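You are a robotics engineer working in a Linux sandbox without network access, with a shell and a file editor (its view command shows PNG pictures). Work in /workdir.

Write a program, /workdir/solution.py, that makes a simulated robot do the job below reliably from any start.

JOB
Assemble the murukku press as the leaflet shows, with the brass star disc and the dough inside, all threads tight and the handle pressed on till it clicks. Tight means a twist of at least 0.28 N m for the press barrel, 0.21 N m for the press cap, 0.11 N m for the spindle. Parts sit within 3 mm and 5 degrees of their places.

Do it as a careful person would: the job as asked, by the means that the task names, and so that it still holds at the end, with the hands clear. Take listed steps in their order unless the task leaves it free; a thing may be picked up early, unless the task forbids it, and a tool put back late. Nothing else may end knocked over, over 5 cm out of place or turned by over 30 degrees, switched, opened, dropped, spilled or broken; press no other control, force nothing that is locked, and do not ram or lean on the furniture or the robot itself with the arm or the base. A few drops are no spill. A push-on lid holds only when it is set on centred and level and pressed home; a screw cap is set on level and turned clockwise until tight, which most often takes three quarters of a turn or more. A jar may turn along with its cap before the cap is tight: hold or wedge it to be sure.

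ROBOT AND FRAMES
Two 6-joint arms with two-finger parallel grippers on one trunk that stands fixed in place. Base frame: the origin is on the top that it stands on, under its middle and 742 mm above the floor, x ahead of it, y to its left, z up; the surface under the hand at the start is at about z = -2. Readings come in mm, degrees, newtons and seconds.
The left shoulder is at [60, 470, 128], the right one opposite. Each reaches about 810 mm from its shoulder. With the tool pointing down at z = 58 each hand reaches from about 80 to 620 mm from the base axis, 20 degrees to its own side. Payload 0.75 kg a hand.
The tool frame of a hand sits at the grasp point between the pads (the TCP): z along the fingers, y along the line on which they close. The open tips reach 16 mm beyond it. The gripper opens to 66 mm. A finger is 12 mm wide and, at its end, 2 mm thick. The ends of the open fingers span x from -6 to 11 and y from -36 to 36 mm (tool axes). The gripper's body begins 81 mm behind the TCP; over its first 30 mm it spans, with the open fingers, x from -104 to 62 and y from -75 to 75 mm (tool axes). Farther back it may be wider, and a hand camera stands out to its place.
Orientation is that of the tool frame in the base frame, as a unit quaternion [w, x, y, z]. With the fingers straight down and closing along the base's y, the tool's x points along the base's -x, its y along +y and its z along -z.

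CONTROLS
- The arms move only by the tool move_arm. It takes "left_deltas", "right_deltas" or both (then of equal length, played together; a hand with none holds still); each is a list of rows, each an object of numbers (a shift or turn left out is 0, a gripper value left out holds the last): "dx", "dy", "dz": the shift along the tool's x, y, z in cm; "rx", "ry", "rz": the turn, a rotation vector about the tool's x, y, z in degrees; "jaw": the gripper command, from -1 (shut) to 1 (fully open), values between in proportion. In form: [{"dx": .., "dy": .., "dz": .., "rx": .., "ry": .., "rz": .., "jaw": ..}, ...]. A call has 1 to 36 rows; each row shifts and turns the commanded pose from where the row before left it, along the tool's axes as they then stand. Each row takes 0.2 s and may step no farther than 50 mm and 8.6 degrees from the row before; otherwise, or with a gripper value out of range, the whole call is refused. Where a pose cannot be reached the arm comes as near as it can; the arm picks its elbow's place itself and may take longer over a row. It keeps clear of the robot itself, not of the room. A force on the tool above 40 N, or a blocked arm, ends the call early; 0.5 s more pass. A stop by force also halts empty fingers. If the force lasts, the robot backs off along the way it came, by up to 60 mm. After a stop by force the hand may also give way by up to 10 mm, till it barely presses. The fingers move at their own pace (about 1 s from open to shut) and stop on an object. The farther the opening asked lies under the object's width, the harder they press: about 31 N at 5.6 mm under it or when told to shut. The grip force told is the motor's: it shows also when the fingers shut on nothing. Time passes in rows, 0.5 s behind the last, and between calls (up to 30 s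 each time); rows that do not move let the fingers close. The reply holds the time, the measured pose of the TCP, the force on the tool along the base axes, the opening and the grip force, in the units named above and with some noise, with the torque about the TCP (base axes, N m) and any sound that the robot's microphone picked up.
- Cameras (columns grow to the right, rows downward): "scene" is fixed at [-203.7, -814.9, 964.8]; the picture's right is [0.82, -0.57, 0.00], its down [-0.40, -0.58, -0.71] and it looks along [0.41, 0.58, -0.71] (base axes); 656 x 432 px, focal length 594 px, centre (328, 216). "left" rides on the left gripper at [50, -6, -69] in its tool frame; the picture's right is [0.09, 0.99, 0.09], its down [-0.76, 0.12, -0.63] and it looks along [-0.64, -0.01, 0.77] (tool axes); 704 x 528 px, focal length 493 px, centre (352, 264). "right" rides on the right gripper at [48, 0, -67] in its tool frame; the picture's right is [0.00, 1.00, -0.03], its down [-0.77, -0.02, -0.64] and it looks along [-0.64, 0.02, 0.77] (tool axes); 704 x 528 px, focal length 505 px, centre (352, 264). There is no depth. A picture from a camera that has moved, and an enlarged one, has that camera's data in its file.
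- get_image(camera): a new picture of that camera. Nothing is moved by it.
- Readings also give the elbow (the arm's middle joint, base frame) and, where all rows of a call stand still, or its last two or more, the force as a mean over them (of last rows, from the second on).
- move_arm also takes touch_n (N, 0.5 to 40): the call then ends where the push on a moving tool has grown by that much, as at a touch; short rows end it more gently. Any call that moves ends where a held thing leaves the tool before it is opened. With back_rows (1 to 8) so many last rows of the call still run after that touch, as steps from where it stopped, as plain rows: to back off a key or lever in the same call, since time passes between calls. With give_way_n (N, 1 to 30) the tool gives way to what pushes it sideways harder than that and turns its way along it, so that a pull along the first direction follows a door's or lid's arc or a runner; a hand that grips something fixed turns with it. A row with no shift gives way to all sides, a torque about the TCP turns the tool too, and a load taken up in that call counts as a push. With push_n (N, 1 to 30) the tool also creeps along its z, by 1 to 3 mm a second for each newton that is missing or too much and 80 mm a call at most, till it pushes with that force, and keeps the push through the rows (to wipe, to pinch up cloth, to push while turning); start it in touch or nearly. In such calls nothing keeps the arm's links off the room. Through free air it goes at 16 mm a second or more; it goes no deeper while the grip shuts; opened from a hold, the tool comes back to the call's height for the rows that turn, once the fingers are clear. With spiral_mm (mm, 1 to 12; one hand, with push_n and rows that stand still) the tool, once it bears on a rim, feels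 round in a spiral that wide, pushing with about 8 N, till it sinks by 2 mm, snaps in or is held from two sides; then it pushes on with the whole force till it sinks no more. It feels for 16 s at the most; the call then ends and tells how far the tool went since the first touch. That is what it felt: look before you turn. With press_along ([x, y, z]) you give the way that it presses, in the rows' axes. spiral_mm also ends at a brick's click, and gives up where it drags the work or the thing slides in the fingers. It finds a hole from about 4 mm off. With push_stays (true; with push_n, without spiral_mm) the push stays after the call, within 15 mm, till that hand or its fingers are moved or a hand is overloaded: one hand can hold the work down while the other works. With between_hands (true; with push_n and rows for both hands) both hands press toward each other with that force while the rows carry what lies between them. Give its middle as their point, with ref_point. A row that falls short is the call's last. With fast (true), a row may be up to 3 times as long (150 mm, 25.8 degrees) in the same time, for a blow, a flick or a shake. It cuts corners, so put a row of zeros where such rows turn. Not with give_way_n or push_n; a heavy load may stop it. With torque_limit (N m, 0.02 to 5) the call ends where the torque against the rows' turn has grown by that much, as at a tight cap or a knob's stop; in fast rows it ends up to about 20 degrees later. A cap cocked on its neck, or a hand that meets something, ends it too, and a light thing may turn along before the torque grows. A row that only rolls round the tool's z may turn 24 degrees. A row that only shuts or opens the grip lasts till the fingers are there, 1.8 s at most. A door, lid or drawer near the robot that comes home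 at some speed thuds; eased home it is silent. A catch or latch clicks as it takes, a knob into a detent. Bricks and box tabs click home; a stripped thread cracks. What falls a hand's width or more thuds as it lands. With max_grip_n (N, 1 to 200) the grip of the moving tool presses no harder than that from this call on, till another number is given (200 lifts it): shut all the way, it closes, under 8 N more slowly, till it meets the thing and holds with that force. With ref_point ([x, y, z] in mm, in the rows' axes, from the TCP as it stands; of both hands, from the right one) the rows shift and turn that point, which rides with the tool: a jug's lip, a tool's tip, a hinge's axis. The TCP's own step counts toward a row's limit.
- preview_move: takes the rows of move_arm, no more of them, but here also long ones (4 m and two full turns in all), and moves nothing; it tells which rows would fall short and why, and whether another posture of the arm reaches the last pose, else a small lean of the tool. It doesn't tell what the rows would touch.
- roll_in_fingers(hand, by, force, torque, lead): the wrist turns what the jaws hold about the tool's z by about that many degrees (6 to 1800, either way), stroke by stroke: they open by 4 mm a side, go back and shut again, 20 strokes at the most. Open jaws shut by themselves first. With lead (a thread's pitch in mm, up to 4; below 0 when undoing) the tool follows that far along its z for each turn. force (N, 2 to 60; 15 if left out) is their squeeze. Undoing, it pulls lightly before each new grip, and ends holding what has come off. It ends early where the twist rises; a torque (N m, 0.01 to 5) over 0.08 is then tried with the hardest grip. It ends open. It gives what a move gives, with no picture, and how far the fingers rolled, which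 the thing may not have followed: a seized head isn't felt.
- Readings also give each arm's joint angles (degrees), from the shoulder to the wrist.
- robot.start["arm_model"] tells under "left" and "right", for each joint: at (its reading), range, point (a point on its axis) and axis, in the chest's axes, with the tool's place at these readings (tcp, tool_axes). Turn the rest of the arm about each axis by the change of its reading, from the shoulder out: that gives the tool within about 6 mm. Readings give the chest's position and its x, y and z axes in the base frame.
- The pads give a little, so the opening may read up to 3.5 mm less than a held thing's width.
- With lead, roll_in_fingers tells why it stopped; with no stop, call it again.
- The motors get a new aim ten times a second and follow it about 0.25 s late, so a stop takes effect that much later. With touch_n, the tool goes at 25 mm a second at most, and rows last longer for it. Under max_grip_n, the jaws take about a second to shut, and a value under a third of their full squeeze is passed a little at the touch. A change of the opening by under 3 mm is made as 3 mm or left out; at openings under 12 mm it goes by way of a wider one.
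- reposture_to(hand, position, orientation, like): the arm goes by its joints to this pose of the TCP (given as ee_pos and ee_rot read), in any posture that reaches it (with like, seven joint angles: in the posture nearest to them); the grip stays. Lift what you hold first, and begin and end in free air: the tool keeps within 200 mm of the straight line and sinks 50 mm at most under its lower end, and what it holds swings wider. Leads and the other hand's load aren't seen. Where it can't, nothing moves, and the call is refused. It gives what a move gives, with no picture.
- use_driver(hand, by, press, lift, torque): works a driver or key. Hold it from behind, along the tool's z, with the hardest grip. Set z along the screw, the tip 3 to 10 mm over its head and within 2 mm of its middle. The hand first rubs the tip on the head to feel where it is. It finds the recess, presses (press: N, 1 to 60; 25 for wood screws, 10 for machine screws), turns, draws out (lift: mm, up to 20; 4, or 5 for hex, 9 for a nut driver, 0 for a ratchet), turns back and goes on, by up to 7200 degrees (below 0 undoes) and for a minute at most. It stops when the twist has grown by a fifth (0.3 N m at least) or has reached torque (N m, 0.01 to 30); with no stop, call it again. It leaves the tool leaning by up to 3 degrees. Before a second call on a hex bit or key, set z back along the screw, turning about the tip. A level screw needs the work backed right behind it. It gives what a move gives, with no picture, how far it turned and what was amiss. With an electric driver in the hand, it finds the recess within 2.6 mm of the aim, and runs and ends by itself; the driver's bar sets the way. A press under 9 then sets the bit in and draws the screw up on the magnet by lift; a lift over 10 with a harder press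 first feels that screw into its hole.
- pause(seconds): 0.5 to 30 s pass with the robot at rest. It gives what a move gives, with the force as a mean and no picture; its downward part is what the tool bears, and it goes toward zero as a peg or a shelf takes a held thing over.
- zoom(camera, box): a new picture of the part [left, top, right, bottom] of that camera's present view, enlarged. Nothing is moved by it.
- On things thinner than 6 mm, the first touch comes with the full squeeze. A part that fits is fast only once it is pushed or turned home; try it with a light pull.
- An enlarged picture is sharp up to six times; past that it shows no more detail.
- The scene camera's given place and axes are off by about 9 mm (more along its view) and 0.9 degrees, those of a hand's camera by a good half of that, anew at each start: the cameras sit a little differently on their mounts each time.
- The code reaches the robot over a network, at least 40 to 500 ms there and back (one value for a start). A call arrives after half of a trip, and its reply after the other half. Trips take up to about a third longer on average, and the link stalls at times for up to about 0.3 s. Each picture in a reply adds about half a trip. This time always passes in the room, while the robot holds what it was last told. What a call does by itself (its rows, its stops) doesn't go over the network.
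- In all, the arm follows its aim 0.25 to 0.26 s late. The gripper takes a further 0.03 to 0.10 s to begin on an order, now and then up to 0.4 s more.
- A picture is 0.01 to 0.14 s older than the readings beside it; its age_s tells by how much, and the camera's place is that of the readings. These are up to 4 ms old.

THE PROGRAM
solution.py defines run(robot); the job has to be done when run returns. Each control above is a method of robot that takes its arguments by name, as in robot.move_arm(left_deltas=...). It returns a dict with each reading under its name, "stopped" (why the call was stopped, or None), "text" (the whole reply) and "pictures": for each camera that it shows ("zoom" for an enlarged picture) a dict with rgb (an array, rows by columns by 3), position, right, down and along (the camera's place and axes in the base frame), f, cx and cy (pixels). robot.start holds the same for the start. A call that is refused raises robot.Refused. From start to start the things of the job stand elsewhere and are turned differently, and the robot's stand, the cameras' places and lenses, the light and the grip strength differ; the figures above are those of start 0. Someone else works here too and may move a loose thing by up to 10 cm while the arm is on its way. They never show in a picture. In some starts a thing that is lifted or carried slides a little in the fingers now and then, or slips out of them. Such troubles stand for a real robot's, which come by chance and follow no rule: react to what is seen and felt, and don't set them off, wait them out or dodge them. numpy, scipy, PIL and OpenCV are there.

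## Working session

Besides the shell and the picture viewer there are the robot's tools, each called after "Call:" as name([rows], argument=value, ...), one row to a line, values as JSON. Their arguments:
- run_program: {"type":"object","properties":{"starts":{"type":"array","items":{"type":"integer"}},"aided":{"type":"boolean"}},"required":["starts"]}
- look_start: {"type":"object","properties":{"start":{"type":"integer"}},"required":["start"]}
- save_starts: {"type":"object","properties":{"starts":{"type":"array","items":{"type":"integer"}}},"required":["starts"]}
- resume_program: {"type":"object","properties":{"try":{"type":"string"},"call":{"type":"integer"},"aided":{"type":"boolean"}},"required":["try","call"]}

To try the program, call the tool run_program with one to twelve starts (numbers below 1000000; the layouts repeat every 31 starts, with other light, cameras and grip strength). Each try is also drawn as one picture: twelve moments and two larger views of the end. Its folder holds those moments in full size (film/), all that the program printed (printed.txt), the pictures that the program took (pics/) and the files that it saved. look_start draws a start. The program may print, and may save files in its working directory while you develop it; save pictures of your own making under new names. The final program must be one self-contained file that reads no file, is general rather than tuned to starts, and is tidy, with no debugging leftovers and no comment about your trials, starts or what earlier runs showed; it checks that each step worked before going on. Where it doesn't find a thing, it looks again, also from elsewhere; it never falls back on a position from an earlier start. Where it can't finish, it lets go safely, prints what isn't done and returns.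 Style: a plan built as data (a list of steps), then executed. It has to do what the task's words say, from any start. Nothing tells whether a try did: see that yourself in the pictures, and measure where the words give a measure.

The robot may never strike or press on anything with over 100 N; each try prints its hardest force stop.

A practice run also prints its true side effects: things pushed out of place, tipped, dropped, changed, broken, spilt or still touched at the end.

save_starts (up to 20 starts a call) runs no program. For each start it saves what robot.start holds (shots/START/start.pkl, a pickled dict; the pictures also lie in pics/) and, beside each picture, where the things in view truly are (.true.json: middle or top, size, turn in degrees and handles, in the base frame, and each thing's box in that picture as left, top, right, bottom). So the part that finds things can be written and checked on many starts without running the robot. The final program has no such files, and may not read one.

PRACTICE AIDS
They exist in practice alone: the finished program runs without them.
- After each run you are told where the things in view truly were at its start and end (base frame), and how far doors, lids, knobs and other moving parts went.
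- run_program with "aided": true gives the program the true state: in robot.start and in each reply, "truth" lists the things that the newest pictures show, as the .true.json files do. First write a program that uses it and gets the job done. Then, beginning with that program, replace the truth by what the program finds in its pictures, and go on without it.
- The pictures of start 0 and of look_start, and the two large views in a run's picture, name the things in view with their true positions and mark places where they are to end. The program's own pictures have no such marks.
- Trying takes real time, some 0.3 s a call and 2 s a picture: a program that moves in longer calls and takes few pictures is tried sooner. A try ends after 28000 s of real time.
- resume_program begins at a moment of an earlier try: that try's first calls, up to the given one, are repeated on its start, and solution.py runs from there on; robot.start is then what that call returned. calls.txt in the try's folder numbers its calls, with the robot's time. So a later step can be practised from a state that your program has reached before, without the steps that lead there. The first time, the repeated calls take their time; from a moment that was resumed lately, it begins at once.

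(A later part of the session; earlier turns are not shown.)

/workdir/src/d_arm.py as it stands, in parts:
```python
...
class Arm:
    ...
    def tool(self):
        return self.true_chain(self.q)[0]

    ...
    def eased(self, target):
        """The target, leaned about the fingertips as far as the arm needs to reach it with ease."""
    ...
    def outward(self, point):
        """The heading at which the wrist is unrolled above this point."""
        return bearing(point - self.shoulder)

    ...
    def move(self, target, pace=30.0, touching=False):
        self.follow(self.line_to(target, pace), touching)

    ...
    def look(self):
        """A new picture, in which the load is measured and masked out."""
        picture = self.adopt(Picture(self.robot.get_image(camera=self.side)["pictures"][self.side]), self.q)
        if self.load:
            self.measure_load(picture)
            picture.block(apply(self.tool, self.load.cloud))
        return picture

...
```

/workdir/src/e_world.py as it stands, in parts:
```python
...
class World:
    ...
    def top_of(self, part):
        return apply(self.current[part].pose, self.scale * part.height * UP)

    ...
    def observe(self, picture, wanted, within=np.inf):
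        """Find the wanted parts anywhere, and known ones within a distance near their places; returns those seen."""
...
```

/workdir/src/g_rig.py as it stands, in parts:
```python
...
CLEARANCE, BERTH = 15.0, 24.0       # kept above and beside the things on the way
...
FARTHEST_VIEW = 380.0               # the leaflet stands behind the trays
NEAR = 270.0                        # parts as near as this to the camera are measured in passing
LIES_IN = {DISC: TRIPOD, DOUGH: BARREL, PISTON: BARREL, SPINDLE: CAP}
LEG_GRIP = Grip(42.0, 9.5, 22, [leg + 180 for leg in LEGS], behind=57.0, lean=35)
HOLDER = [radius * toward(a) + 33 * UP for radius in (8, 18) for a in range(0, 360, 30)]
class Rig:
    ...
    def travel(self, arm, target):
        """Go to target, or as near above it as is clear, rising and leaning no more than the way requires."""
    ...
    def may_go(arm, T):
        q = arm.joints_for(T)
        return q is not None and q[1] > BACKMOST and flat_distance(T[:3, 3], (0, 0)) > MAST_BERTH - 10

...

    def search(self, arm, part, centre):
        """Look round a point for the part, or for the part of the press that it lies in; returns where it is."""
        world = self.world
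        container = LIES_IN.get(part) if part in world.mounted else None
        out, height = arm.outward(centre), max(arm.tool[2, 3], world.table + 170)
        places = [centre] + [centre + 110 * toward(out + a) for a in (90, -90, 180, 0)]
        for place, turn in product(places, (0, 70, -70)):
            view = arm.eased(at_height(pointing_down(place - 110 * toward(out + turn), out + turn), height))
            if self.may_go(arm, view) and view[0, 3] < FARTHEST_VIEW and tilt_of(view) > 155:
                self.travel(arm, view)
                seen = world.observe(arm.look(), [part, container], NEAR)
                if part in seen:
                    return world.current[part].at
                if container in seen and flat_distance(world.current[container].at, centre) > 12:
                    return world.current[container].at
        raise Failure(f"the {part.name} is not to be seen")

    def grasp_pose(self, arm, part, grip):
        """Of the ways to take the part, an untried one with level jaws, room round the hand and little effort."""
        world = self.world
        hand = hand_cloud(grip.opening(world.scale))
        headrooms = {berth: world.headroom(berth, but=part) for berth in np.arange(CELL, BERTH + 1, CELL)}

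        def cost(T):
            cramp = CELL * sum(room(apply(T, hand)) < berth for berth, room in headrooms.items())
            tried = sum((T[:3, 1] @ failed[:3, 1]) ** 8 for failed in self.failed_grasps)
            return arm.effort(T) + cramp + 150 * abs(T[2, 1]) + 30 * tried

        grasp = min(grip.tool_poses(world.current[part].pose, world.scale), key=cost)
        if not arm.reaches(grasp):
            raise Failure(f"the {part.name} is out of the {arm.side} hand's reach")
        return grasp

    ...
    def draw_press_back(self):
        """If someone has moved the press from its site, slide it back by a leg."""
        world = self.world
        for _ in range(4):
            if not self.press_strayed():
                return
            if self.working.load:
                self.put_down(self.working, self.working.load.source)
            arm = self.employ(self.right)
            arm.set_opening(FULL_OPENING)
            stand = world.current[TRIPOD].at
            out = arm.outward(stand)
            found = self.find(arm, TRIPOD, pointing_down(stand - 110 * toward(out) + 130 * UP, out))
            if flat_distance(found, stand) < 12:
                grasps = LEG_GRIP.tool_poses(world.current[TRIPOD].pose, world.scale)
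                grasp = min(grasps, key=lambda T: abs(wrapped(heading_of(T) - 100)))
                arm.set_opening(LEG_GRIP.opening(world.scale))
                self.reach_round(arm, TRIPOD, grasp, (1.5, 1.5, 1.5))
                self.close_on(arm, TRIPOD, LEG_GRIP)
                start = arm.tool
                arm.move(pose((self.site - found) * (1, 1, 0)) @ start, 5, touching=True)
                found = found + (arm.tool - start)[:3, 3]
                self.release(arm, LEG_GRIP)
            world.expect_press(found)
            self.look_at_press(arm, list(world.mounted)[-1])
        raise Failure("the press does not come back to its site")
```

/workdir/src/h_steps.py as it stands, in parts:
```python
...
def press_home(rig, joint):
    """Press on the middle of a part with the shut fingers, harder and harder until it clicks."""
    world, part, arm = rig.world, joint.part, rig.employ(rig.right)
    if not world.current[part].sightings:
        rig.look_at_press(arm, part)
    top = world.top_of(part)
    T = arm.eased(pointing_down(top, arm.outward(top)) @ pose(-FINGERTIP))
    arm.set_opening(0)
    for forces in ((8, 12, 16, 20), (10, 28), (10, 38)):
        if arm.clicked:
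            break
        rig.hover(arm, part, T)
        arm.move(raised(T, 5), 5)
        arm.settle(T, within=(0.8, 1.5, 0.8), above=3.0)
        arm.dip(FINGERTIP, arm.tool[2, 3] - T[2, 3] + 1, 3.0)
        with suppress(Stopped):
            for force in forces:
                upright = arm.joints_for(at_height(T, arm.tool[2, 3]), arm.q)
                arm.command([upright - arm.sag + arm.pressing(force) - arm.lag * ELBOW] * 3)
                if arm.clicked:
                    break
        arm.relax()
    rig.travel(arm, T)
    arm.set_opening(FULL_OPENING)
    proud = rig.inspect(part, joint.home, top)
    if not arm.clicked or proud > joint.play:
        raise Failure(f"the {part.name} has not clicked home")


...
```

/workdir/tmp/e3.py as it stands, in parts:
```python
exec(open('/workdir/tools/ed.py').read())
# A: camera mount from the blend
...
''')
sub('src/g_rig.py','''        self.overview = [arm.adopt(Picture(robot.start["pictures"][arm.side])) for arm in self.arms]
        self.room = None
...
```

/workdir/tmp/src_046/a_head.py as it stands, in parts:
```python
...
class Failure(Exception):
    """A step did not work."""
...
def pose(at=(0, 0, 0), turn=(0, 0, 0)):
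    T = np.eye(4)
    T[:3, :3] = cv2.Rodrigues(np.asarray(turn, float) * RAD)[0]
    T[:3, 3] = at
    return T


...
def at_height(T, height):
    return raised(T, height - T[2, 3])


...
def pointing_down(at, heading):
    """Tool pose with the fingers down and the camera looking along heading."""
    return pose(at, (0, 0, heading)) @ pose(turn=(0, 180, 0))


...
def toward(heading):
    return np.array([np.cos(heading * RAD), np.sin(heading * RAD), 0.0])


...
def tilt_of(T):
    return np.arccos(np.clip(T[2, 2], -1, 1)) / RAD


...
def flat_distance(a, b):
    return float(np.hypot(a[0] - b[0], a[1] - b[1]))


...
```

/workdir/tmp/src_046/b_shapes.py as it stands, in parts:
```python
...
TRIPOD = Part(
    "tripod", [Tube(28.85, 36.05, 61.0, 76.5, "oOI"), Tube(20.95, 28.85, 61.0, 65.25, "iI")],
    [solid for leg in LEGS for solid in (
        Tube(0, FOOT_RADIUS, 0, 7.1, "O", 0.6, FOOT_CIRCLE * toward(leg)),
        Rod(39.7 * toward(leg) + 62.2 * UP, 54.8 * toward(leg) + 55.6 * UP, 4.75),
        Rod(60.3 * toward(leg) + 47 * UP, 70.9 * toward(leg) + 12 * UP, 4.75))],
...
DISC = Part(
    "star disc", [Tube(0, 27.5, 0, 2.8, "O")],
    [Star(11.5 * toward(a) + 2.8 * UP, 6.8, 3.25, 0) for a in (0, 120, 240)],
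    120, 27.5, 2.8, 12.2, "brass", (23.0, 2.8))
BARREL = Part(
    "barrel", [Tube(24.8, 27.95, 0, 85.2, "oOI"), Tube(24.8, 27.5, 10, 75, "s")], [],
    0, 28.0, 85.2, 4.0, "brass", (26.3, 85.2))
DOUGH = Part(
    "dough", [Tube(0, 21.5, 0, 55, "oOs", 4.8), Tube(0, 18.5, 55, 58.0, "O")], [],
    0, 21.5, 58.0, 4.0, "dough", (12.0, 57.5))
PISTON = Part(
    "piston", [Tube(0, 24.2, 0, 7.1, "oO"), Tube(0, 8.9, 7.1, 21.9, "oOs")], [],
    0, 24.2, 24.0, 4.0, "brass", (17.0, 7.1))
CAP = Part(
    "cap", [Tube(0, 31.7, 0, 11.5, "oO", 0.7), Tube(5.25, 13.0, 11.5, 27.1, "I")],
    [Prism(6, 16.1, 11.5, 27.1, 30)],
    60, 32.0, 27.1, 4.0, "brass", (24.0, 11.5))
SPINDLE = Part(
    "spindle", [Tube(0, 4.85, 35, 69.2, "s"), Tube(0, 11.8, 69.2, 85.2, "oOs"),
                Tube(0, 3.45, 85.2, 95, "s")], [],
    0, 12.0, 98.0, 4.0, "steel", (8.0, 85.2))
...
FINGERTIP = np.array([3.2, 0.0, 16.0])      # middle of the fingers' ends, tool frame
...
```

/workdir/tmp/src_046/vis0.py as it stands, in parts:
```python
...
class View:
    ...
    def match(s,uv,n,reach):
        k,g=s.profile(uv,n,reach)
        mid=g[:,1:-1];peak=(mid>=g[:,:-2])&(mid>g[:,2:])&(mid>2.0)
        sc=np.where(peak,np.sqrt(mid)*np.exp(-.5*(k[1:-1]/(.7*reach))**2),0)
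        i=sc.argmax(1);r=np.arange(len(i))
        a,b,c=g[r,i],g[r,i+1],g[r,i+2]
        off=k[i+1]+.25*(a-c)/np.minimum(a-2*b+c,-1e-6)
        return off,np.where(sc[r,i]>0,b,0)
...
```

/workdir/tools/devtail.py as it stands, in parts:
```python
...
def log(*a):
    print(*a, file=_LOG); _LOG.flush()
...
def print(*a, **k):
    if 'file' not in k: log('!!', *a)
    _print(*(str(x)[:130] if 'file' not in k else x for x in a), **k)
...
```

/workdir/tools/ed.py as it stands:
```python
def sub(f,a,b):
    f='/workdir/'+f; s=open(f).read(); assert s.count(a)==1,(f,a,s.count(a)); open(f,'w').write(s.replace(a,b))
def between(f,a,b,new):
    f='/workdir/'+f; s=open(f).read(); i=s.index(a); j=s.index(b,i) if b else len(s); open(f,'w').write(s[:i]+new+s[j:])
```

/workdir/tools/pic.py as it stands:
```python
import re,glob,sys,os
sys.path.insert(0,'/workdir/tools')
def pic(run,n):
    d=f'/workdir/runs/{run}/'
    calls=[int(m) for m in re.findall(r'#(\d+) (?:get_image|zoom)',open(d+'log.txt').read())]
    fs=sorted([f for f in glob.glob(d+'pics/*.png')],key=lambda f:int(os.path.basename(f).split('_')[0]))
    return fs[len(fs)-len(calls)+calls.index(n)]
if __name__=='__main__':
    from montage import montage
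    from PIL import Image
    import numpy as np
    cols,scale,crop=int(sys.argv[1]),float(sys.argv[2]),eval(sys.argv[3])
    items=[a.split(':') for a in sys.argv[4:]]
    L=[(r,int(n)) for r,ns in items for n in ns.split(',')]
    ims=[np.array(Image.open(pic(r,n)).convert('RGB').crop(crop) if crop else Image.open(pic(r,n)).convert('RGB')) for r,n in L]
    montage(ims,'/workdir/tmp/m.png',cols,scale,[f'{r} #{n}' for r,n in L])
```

```bash
cd /workdir && cat src/c_vision.py; python tools/pic.py 3 0.6 None 048_start13:262,265,273,275,277,283
```

```text
# -------------------------------------------------------------------- vision

OPPONENT = np.array([[1 / 3, 1 / 3, 1 / 3], [0.8, 0, -0.8], [-0.4, 0.8, -0.4]], np.float32)
COLOURS = {                      # ranges of hue (degrees) and saturation
    "brass": ((15, 62), (0.42, 1.0)),
    "dough": ((12, 70), (0.15, 0.66)),
    "steel": ((0, 360), (0.0, 0.28)),
    "any": ((0, 360), (0.0, 1.0)),
}
GOOD_FIT, SURE_FIT = 0.76, 0.85  # share of a part's edges that a picture has to show


def sample(image, uv, border=cv2.BORDER_CONSTANT, method=cv2.INTER_LINEAR):
    uv = uv.astype(np.float32)
    return cv2.remap(image, uv[..., 0], uv[..., 1], method, borderMode=border)


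class Picture:
    """A camera picture with the best present estimate of the camera's pose."""

    def __init__(self, data):
        self.rgb = np.ascontiguousarray(data["rgb"], np.uint8)
        self.f = float(data["f"])
        self.centre = np.array([data["cx"], data["cy"]], float) - 0.5
        self.camera = pose_from_axes(data["position"], [data["right"], data["down"], data["along"]])
        self.blocked = np.zeros(self.rgb.shape[:2], np.uint8)
        self._edge_maps = {}

    @cached_property
    def channels(self):
        return cv2.GaussianBlur(self.rgb.astype(np.float32), (0, 0), 0.8) @ OPPONENT.T

    @cached_property
    def hsv(self):
        return cv2.cvtColor(cv2.blur(self.rgb, (3, 3)).astype(np.float32) / 255, cv2.COLOR_RGB2HSV)

    @cached_property
    def noise(self):
        step = self.channels[::3, 2::3][:, :200] - self.channels[::3, :-2:3][:, :200]
        return max(0.4, float(np.median(np.linalg.norm(step, axis=2))) / 2)

    def shed(self):
        """Free the memory of what was derived from the pixels."""
        self._edge_maps = {}
        for name in ("channels", "hsv"):
            vars(self).pop(name, None)

    @property
    def eye(self):
        return self.camera[:3, 3]

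    def project(self, points):
        local = (points - self.eye) @ self.camera[:3, :3]
        return self.centre + self.f * local[..., :2] / np.maximum(local[..., 2:], 1)

    def project_edges(self, points, tangents):
        uv = self.project(points)
        along = unit(self.project(points + 0.1 * tangents) - uv)
        return uv, np.c_[along[:, 1], -along[:, 0]]

    def pixels_per_mm(self, point):
        return self.f / max(20.0, (point - self.eye) @ self.camera[:3, 2])

    def edge_gradient(self, points, normals):
        """Pixels that each edge moves along its normal per mm that its point moves."""
        local = (points - self.eye) @ self.camera[:3, :3]
        rate = np.c_[normals, -(normals * local[:, :2]).sum(1) / local[:, 2]]
        return self.f / local[:, 2:] * rate @ self.camera[:3, :3].T

    def shows(self, uv):
        rows, columns = self.blocked.shape
        ok = np.all((uv > 4) & (uv < (columns - 5, rows - 5)), axis=-1)
        ok[ok] = self.blocked[uv[ok][:, 1].astype(int), uv[ok][:, 0].astype(int)] == 0
        return ok

    def block(self, points):
        """Ignore the pixels behind the convex hull of these points."""
        hull = cv2.convexHull(self.project(points).clip(-20000, 20000).astype(np.int32))
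        cv2.fillConvexPoly(self.blocked, hull, 1)
        cv2.polylines(self.blocked, [hull], True, 1, int(self.f / 50))

    def agreement(self, uv, normals, blur):
        """How well edges with these normals fit the picture at uv, from -1 to 1."""
        if blur not in self._edge_maps:
            gx = cv2.Sobel(self.channels, cv2.CV_32F, 1, 0) / 8
            gy = cv2.Sobel(self.channels, cv2.CV_32F, 0, 1) / 8
            weight = (self.blocked == 0) / ((gx * gx + gy * gy).sum(2) + (5 * self.noise) ** 2)
            doubled = np.dstack([(gx * gx - gy * gy).sum(2) * weight, 2 * (gx * gy).sum(2) * weight])
            self._edge_maps[blur] = cv2.GaussianBlur(doubled.astype(np.float32), (0, 0), blur)
        x, y = normals.T
        found = sample(self._edge_maps[blur], uv)
        return found[..., 0] * (x * x - y * y) + found[..., 1] * 2 * x * y

    def nearest_edges(self, uv, normals, reach):
        """Offset along each normal to the likeliest edge, and whether there is one."""
        steps = np.arange(-reach - 1, reach + 1.01, 0.5)
        across = uv[:, None] + steps[None, :, None] * normals[:, None]
        along = np.c_[-normals[:, 1], normals[:, 0]][:, None]
        strips = [sample(self.channels, across + shift * along, cv2.BORDER_REPLICATE, cv2.INTER_CUBIC)
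                  for shift in (-1.5, 0, 1.5)]
        profile = sum(strips) / 3
        slope = np.linalg.norm(profile[:, 2:] - profile[:, :-2], axis=2)
        sideways = np.linalg.norm(strips[2] - strips[0], axis=2)[:, 2:-2] / 3
        before, here, after = slope[:, :-2], slope[:, 1:-1], slope[:, 2:]
        peak = (here >= before) & (here > after) & (here > 2.5 * self.noise) & (here > 1.8 * sideways)
        merit = peak * np.sqrt(here) * np.exp(-0.5 * (steps[2:-2] / (0.7 * reach)) ** 2)
        best = np.arange(len(uv)), merit.argmax(1)
        bend = np.minimum(before[best] - 2 * here[best] + after[best], -1e-6)
        found = merit[best] > 0
        offset = steps[2:-2][best[1]] + 0.25 * (before[best] - after[best]) / bend
        return np.where(found, offset, 0.0), found

    def has_colour(self, uv, colour):
        hue, saturation, value = np.moveaxis(sample(self.hsv, uv, method=cv2.INTER_NEAREST), -1, 0)
        hues, saturations = COLOURS[colour]
        return ((hue >= hues[0]) & (hue <= hues[1]) & (value > 0.1 * (colour != "any"))
                & (saturation >= saturations[0]) & (saturation <= saturations[1]))


@dataclass(eq=False)
class Sighting:
    """An outline fitted to a picture."""
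    picture: Picture
    pose: np.ndarray
    points: np.ndarray      # on the model, at scale 1
    uv: np.ndarray
    normals: np.ndarray
    weights: np.ndarray
    quality: float          # share of the edges in view that were found
    in_view: float          # share of the outline that is in view; a long one counts as whole sooner
    exposed: float          # the share that is not hidden


def fit_outline(picture, outline, guess, scale, spread, reaches, hidden=None):
    """Fit a pose to the picture's edges; spread is how far it may be from guess."""
    T = guess
    prior = 1 / np.square(spread)
    for reach in reaches:
        points, tangents = outline(apply(inverse(T), picture.eye) / scale)
        placed = apply(T, scale * points)
        uv, normals = picture.project_edges(placed, tangents @ T[:3, :3].T)
        exposed = ~hidden(placed) if hidden else np.ones(len(placed), bool)
        seen = picture.shows(uv) & exposed
        if seen.sum() < 16:
            return None
        points, uv, normals = points[seen], uv[seen], normals[seen]
        offset, found = picture.nearest_edges(uv, normals, reach)
        uv = uv + offset[:, None] * normals
        slack = max(0.5, reach / 4)
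        for _ in range(3):
            placed = apply(T, scale * points)
            miss = ((uv - picture.project(placed)) * normals).sum(1)
            weights = found / (1 + (miss / slack) ** 2) / (2 * slack) ** 2
            rate = picture.edge_gradient(placed, normals)
            jacobian = np.c_[rate, np.cross(placed - T[:3, 3], rate) * RAD]
            T = nudged(T, np.linalg.solve(jacobian.T @ (jacobian * weights[:, None]) + np.diag(prior),
                                          jacobian.T @ (weights * miss) + prior * difference(guess, T)))
    quality = float(np.mean(found & (abs(miss) < 2 * slack)))
    shares = np.minimum([seen.sum(), exposed.sum()], 200) / min(len(seen), 200)
    return Sighting(picture, T, points, uv, normals, weights, quality, *shares)


def fit_part(picture, part, guess, scale, spread, hidden=None):
    """Fit a part that lies within a few mm of guess, at any turn about its axis."""
    density = picture.pixels_per_mm(apply(guess, scale * part.height * UP))
    fine = max(2.0, 0.7 * density)
    reaches = [max(fine, mm * density) for mm in (4, 3, 2, 1.2, 0, 0)]
    if part.period:
        rough = fit_outline(picture, lambda eye: part.outline(eye, True), guess, scale, spread,
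                            reaches[:4], hidden)
        if rough is None:
            return None

        def merit(T):
            points, tangents = part.outline(apply(inverse(T), picture.eye) / scale)
            uv, normals = picture.project_edges(apply(T, scale * points), tangents @ T[:3, :3].T)
            return picture.agreement(uv[None], normals, 1.5).mean()

        guess = max((rough.pose @ spun(a) for a in np.arange(-part.period / 2, part.period / 2, 3)), key=merit)
        reaches = reaches[1:]
    return fit_outline(picture, part.outline, guess, scale, spread, reaches, hidden)


def likely_places(picture, part, guess, scale, radius, count, hidden):
    """Level shifts of guess, within radius, at which the picture resembles the part."""
    tile = min(radius, 30.0)
    tiles = np.arange(-np.ceil((radius - tile) / 60), np.ceil((radius - tile) / 60) + 1) * 60
    patch = scale * np.array([part.patch[0] * toward(a) + part.patch[1] * UP for a in range(0, 360, 30)])
    places = []
    for x, y in product(tiles, tiles):
        T = pose((x, y, 0)) @ guess
        top = apply(T, scale * part.height * UP)
        density = picture.pixels_per_mm(top)
        margin = (tile + (part.radius if count == 1 else 0)) * density
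        uv = picture.project(top)
        if np.any(uv < -margin) or np.any(uv > np.array(picture.blocked.shape[::-1]) + margin):
            continue
        blur = 1.5 if density < 2.5 else 3.0
        steps = np.arange(-tile, tile + 0.01, max(0.6, 1.4 * blur / density))
        shifts = np.stack(np.meshgrid(steps, steps, [0.0]), -1).reshape(-1, 1, 3)
        uv = picture.project(apply(T, patch) + shifts)
        in_view = picture.shows(uv)
        coloured = (picture.has_colour(uv, part.colour) & in_view).sum(1)
        shifts = shifts[coloured >= np.maximum(3, 0.7 * in_view.sum(1))]
        if not len(shifts):
            continue
        points, tangents = part.outline(apply(inverse(T), picture.eye) / scale, True)
        points, tangents = apply(T, scale * points), tangents @ T[:3, :3].T
        normals = picture.project_edges(points, tangents)[1]
        merit = picture.agreement(picture.project(points + shifts), normals, blur)
        merit = (merit * ~hidden(points)).mean(1)
        places.append((merit.max(), pose(shifts[merit.argmax(), 0]) @ T))
    chosen = []
    for _, T in sorted(places, key=lambda place: -place[0]):
        if len(chosen) < count and all(flat_distance(T[:3, 3], other[:3, 3]) > 8 for other in chosen):
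            chosen.append(T)
    return chosen


def fit_camera_mount(pictures, told_mount, opening):
    """The camera's pose in the tool frame, from the fingers; they alone stay sharp in a blend of pictures."""
    picture = copy(pictures[0])
    picture.rgb = np.mean([other.rgb for other in pictures], axis=0).astype(np.uint8)
    picture.camera, picture.blocked = told_mount, np.zeros_like(picture.blocked)
    picture.shed()
    points, tangents = finger_outline(opening)
    normals = picture.project_edges(points, tangents)[1]
    sideways = np.arange(-14, 14.1, 1.0)
    shifts = np.stack(np.meshgrid(sideways, sideways, np.arange(-24, 24.1, 2.0)), -1).reshape(-1, 1, 3)
    shifts = shifts @ told_mount[:3, :3].T
    merit = picture.agreement(picture.project(points + shifts), normals, 3.0).sum(1)
    fit = fit_outline(picture, lambda eye: (points, tangents), pose(shifts[merit.argmax(), 0]), 1.0,
                      (10, 10, 10, 0.5, 0.5, 0.5), (12, 6, 3, 2, 2))
    return inverse(fit.pose) @ told_mount if fit else told_mount
```

View /workdir/tmp/m.png

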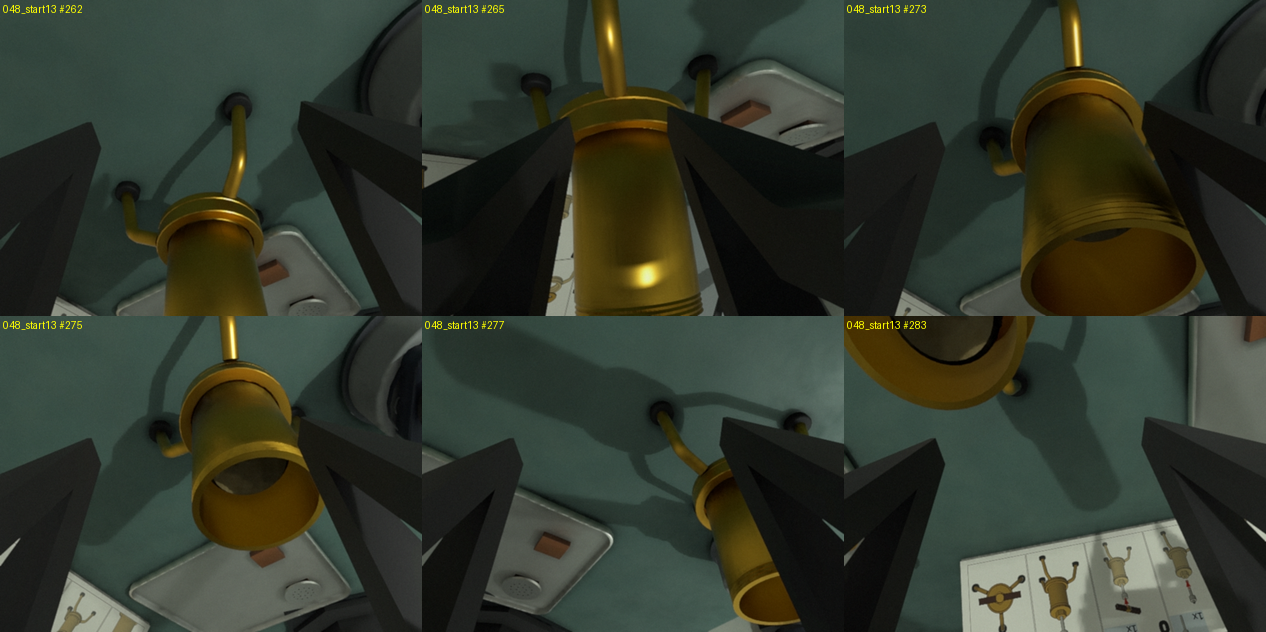

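```bash
cd /workdir && cat tools/ed.py && python - <<'E'
exec(open('tools/ed.py').read())
f='src/g_rig.py'
sub(f,'''LIES_IN = {DISC: TRIPOD, DOUGH: BARREL, PISTON: BARREL, SPINDLE: CAP}
''','''LANDMARKS = (CAP, BARREL, TRIPOD)   # the parts by which the press is best recognised
''')
between(f,'    def search(self','    def grasp_pose','''    def search(self, arm, part, centre):
        """Look round a point for the part, or for the press that it belongs to; returns where it is."""
        world = self.world
        press = world.mounted if part in world.mounted else {}
        landmark = next((other for other in LANDMARKS if other in press and other is not part), None)
        tops = [world.top_of(other)[2] + FINGERTIP[2] + CLEARANCE + 10 for other in press]
        out, height = arm.outward(centre), max(arm.tool[2, 3], world.table + 170, *tops)
        self.travel(arm, at_height(arm.tool, height))
        places = [centre] + [centre + 110 * toward(out + a) for a in (90, -90, 180, 0)]
        for place, turn in product(places, (0, 70, -70)):
            view = arm.eased(at_height(pointing_down(place - 110 * toward(out + turn), out + turn), height))
            if self.may_go(arm, view) and view[0, 3] < FARTHEST_VIEW and tilt_of(view) > 155:
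                self.travel(arm, view)
                seen = world.observe(arm.look(), [part, landmark], NEAR)
                if part in seen:
                    return world.current[part].at
                if landmark in seen and flat_distance(world.current[landmark].at, centre) > 12:
                    return world.current[landmark].at
        raise Failure(f"the {part.name} is not to be seen")

''')
sub(f,'''                arm.move(pose((self.site - found) * (1, 1, 0)) @ start, 5, touching=True)
''','''                with suppress(Stopped):
                    arm.move(pose((self.site - found) * (1, 1, 0)) @ start, 5, touching=True)
''')
E
grep -n "def search" -A22 src/g_rig.py | head -5; cat tools/devtail.py | head -120; cat tools/build.py
```

```text
def sub(f,a,b):
    f='/workdir/'+f; s=open(f).read(); assert s.count(a)==1,(f,a,s.count(a)); open(f,'w').write(s.replace(a,b))
def between(f,a,b,new):
    f='/workdir/'+f; s=open(f).read(); i=s.index(a); j=s.index(b,i) if b else len(s); open(f,'w').write(s[:i]+new+s[j:])
94:    def search(self, arm, part, centre):
95-        """Look round a point for the part, or for the press that it belongs to; returns where it is."""
96-        world = self.world
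97-        press = world.mounted if part in world.mounted else {}
98-        landmark = next((other for other in LANDMARKS if other in press and other is not part), None)
# ---- development harness
import pickle as _pk, os as _os, sys as _sys, json as _js, time as _tm, traceback as _tb, io as _io
np.set_printoptions(suppress=True, linewidth=200, precision=2)
_LOG = open('log.txt', 'w')
def log(*a):
    print(*a, file=_LOG); _LOG.flush()
exec(open('/workdir/tools/common.py').read())
class Proxy:
    def __init__(s, robot, n=0):
        s.r, s.n, s.start, s.Refused, s.truth, s.t0 = robot, n, robot.start, robot.Refused, {}, _tm.time()
        s.note(robot.start)
    def note(s, o):
        for t in o.get('truth') or []:
            b = s.truth.get(t['name']); held = [TN[a.load.part.name] for a in (RIG[0].arms if RIG else []) if a.load]
            if b and 'centre' in t and t['name'] not in held and np.abs(np.subtract(t['centre'], b['centre'])).max() > 2.5: log('  MOVED', t['name'], b['centre'], t['centre'], t.get('tilt'))
            s.truth[t['name']] = t
    def __getattr__(s, name):
        def call(**kw):
            s.n += 1
            o = getattr(s.r, name)(**kw); s.note(o)
            h = kw.get('hand') or ('left' if 'left_deltas' in kw else 'right')
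            opts = {k: (len(v) if k.endswith('deltas') else v) for k, v in kw.items() if k not in ('position', 'orientation', 'like')}
            if h + '_ee_pos' in o:
                std = ('time', 'left_', 'right_', 'chest', 'left joints allow', 'right joints allow')
                extra = [l for l in o['text'].split('\n') if l and not l.startswith(std)]
                log(f"   #{s.n} t{o['time']:.0f} {name[:6]} {opts} p{o[h+'_ee_pos']} F{o[h+'_contact_force']} M{o[h+'_ft_torque']} o{o[h+'_opening']} g{o[h+'_grip_force']}", 'STOP:' + str(o['stopped']) if o['stopped'] else '', extra or '')
            else: log(f"   #{s.n} {name} {opts}", o.get('text', '')[:200] if name == 'preview_move' else '')
            return o
        return call
_IMS = {}
def _im(f, near):
    f = f if _os.path.exists(f) and f.startswith('/workdir/runs') else _os.path.join(_os.path.dirname(near), _os.path.basename(f))
    o = cv2.imread(f, -1); _IMS[id(o)] = (f, o); return o
class _P(_pk.Pickler):
    def persistent_id(s, o):
        if isinstance(o, Proxy): return ('robot',)
        if isinstance(o, np.ndarray) and o.dtype == np.uint8 and o.size > 100000:
            if id(o) not in _IMS:
                _IMS[id(o)] = (_os.path.abspath(f'im_{len(_IMS)}.png'), o); cv2.imwrite(_IMS[id(o)][0], o)
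            return ('image', _IMS[id(o)][0])
        if isinstance(o, Part) and o in PARTS: return ('part', o.name)
        if isinstance(o, type) and globals().get(o.__name__) is o and o.__module__ == Arm.__module__: return ('class', o.__name__)
def save(rig, name):
    for p in rig.world.placements:
        for x in p.sightings: x.picture.shed()
    n = rig.left.robot.n
    _P(open(f'ck_{n:04d}_{name}.pkl', 'wb')).dump((n, rig)); log('== checkpoint', name, n, 'real %.0f s' % (_tm.time() - rig.left.robot.t0))
def load(f, proxy):
    class U(_pk.Unpickler):
        def persistent_load(s, i): return proxy if i[0] == 'robot' else _im(i[1], f) if i[0] == 'image' else globals()[i[1]] if i[0] == 'class' else next(p for p in PARTS if p.name == i[1])
    n, rig = U(open(f, 'rb')).load()
    if proxy: proxy.n = n
    return rig
_observe = World.observe
def _obs(self, picture, *a, **k):
    n = list(self.placements); t = _tm.process_time(); S = _observe(self, picture, *a, **k)
    log('  seen', ' '.join(f'{p.name}:{v.quality:.2f}/{v.in_view:.1f}' for p, v in S.items()), '| cost %.1f s %.3f table %.1f' % (self.cost, self.scale, self.table), 'new', [p.part.name for p in self.placements if p not in n], 'slack', picture.slack, '%.1fs' % (_tm.process_time() - t))
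    if getattr(picture, 'n', 0) and getattr(RIG[0], 'done', 0):
        if a and a[0] and a[0][0] not in S:
            log('  MISSED', a[0][0].name, picture.n); _MISS.append(1)
            if len(_MISS) < 5: RIG[0].missed = (picture, a[0][0]); save(RIG[0], 'miss'); del RIG[0].missed
        L = picture.arm.load
        overlay(picture, [(p, self.current[p].pose) for p in self.current if p in S or p in (a[0] if a else ())] + ([(L.part, picture.arm.tool @ L.pose)] if L else []), self.scale, 'obs')
    return S
World.observe = _obs
_look = Arm.look
def _lk(self):
    p = _look(self); p.n = self.robot.n; return p
Arm.look = _lk
_settle = Arm.settle
def _st(self, target, point=FINGERTIP, *a, **k):
    n = self.robot.n; r = _settle(self, target, point, *a, **k)
    log('  settled', self.robot.n - n, 'calls, miss', difference(self.tool @ pose(point), target @ pose(point)), 'sag', self.sag); return r
Arm.settle = _st
def report(rig):
    TP = true_poses(list(rig.left.robot.truth.values()))
    for a in rig.arms: log(a.side, a.errors)
    for p in rig.world.current.values(): log(' ', p.part.name, len(p.sightings), p.at, 'tilt %.1f' % tilt_of(p.pose), difference(p.pose, TP[p.part])[:3] if p.part in TP else '')
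def truth(rig, *names):
    for n in names: log('  TRUE', rig.left.robot.truth.get(TN[n]))
def run(robot):
    proxy = Proxy(robot)
    try:
        t0 = robot.start.get('time', 0) or robot.start.get('t', 0)
        if RESUME and 'time' not in robot.start: t0 = robot.pause(seconds=0.5)['time'] - 0.8; _X.append(1)
        rig = load(RESUME[min(RESUME, key=lambda t: abs(t - t0))], proxy) if RESUME and t0 > 1 else Rig(proxy); RIG.append(rig); proxy.n += len(_X)
        if 'script' in globals(): return script(rig)
        for number, step in list(enumerate(PLAN))[getattr(rig, 'done', 0):STOP]:
            log('=====', number, step[0])
            ok = carry_out(proxy, rig, *step); rig.done = number + 1
            if not ok:
                print('Not done:', step[0]); log('GIVE UP'); give_up(proxy, rig); return
            if number == 0: report(rig)
            if proxy.truth or number == 0: save(rig, f's{number}')
        print('ok', proxy.n, 'calls; real %.0f s' % (_tm.time() - proxy.t0))
    except Exception:
        log(_tb.format_exc()); _print(_tb.format_exc()[-300:])
RIG, _MISS, _X = [], [], []
_print = print
def print(*a, **k):
    if 'file' not in k: log('!!', *a)
    _print(*(str(x)[:130] if 'file' not in k else x for x in a), **k)
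_ml = Arm.measure_load
_fp = fit_outline
_FITS = []
def fit_outline(*a, **k):
    f = _fp(*a, **k); _FITS.append(round(f.quality, 2) if f else 0); return f
def _m(self, p):
    _FITS.clear(); b = self.load.pose; r = _ml(self, p); L = self.load
    log('  LOAD', L.part.name, 'foot', L.foot, 'lean', L.pose[:2, 2] / RAD, 'moved', L.foot - b[:3, 3], 'q', _FITS[0], max(_FITS), len(_FITS), 'vs truth', _vs(L.part, self.tool @ L.pose)); return r
Arm.measure_load = _m
def _vs(part, T):
    TP = true_poses(list(RIG[0].left.robot.truth.values()))
    return (apply(T, part.height / 2 * UP) - apply(TP[part], part.height / 2 * UP), RIG[0].left.robot.truth[TN[part.name]]['tilt']) if part in TP else ''
_ins = Rig.inspect
def _i(self, part, h, axis):
    r = _ins(self, part, h, axis); P = self.world.current[part]
    log('  INSPECT', part.name, 'proud %.2f tilt %.1f' % (r, tilt_of(P.pose)), P.at, 'moved', (P.at - axis)[:2], 'vs truth', _vs(part, P.pose), 'tripod yaw', self.left.robot.truth.get('press tripod', {}).get('yaw')); return r
Rig.inspect = _i
_dip = Arm.dip
import sys,glob
# build.py final | build.py dev [ck=GLOB] [stop=N] [script=FILE]
src=''.join(open(f).read() for f in sorted(glob.glob('/workdir/src/[a-j]_*.py')))
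if sys.argv[1]=='final': out=src.rstrip()+'\n'
else:
    o=dict(a.split('=') for a in sys.argv[2:])
    import os,re
    ck={}
    for g in (o['ck'].split(',') if 'ck' in o else []):
        f=glob.glob('/workdir/runs/'+g)[0]; n=int(re.search(r'ck_(\d+)',f)[1])
        ck[[float(l.split()[1]) for l in open(os.path.dirname(f)+'/calls.txt') if l.split()[0]==str(n)][0]]=f
    out=src+f'\nRESUME={ck!r}\nSTOP={o.get("stop",99)}\n'+open('/workdir/tools/devtail.py').read()+(open(o['script']).read() if 'script' in o else '')
    print(ck)
compile(out,'solution.py','exec');open('/workdir/solution.py','w').write(out)
```

```bash
cd /workdir && cat > tools/slips.py <<'E'
import re,glob,sys,os
# every drop during a carry, by step
rows={}
for d in sorted(glob.glob('runs/0[3-9][0-9]_*')+glob.glob('runs/1[0-9][0-9]_*')):
    if not os.path.exists(d+'/log.txt'): continue
    if len(sys.argv)>1 and not any(os.path.basename(d).startswith(a) for a in sys.argv[1:]): continue
    step=None; ev=[]; steps=[]
    for l in open(d+'/log.txt'):
        m=re.match(r'===== (\d+) ',l)
        if m: step=int(m[1]); steps.append(step)
        if l.startswith('!!') and 'left the tool' in l:
            ev.append((step,int(re.search(r'row (\d+)',l)[1])))
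    if steps and steps[0]==0 and len(steps)>2 or ev: print(os.path.basename(d),f'steps {steps[0]}-{steps[-1]}' if steps else '',ev)
E
python tools/slips.py
```

```text
030_start20 steps 0-5 []
031_start0 steps 0-5 []
031_start2 steps 0-5 []
031_start20 steps 0-6 []
032_start0 steps 0-4 [(1, 10), (2, 4), (4, 2)]
032_start2 steps 0-4 []
032_start20 steps 0-5 [(5, 2)]
032_start4 steps 0-3 []
035_start0 steps 0-5 [(5, 2), (5, 2), (5, 2), (5, 2)]
035_start2 steps 0-5 [(5, 2), (5, 2), (5, 2), (5, 2)]
035_start20 steps 0-5 [(5, 2), (5, 2), (5, 2), (5, 2)]
035_start4 steps 0-5 [(5, 2), (5, 2), (5, 2), (5, 2)]
036_start0 steps 0-13 []
036_start2 steps 0-7 []
036_start20 steps 0-9 []
036_start4 steps 0-9 []
040_start11 steps 0-3 []
040_start17 steps 0-13 []
040_start5 steps 0-13 []
040_start7 steps 0-2 [(2, 8)]
043_start10 steps 0-13 [(10, 2)]
043_start11 steps 0-3 []
043_start12 steps 0-13 []
043_start13 steps 0-2 []
043_start14 steps 0-13 [(6, 5), (6, 29)]
043_start15 steps 0-13 []
043_start3 steps 0-13 []
043_start6 steps 0-2 []
043_start7 steps 0-13 []
043_start8 steps 0-13 [(2, 8)]
043_start9 steps 0-5 []
048_start1 steps 0-13 [(1, 9)]
048_start11 steps 0-13 []
048_start13 steps 0-6 [(6, 22)]
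048_start16 steps 0-13 [(1, 9)]
048_start18 steps 0-13 [(7, 6), (11, 6)]
048_start19 steps 0-13 []
048_start21 steps 0-13 []
048_start22 steps 0-13 [(1, 8), (1, 8)]
048_start23 steps 0-13 []
048_start24 steps 0-13 []
048_start25 steps 0-13 []
048_start6 steps 0-13 []
```

```bash
cd /workdir && python tools/build.py dev && df -h /workdir | tail -1 && du -sh runs
```

```text
{}
/dev/vda        252G  7.3G   74G   9% /
5.6G	runs
```

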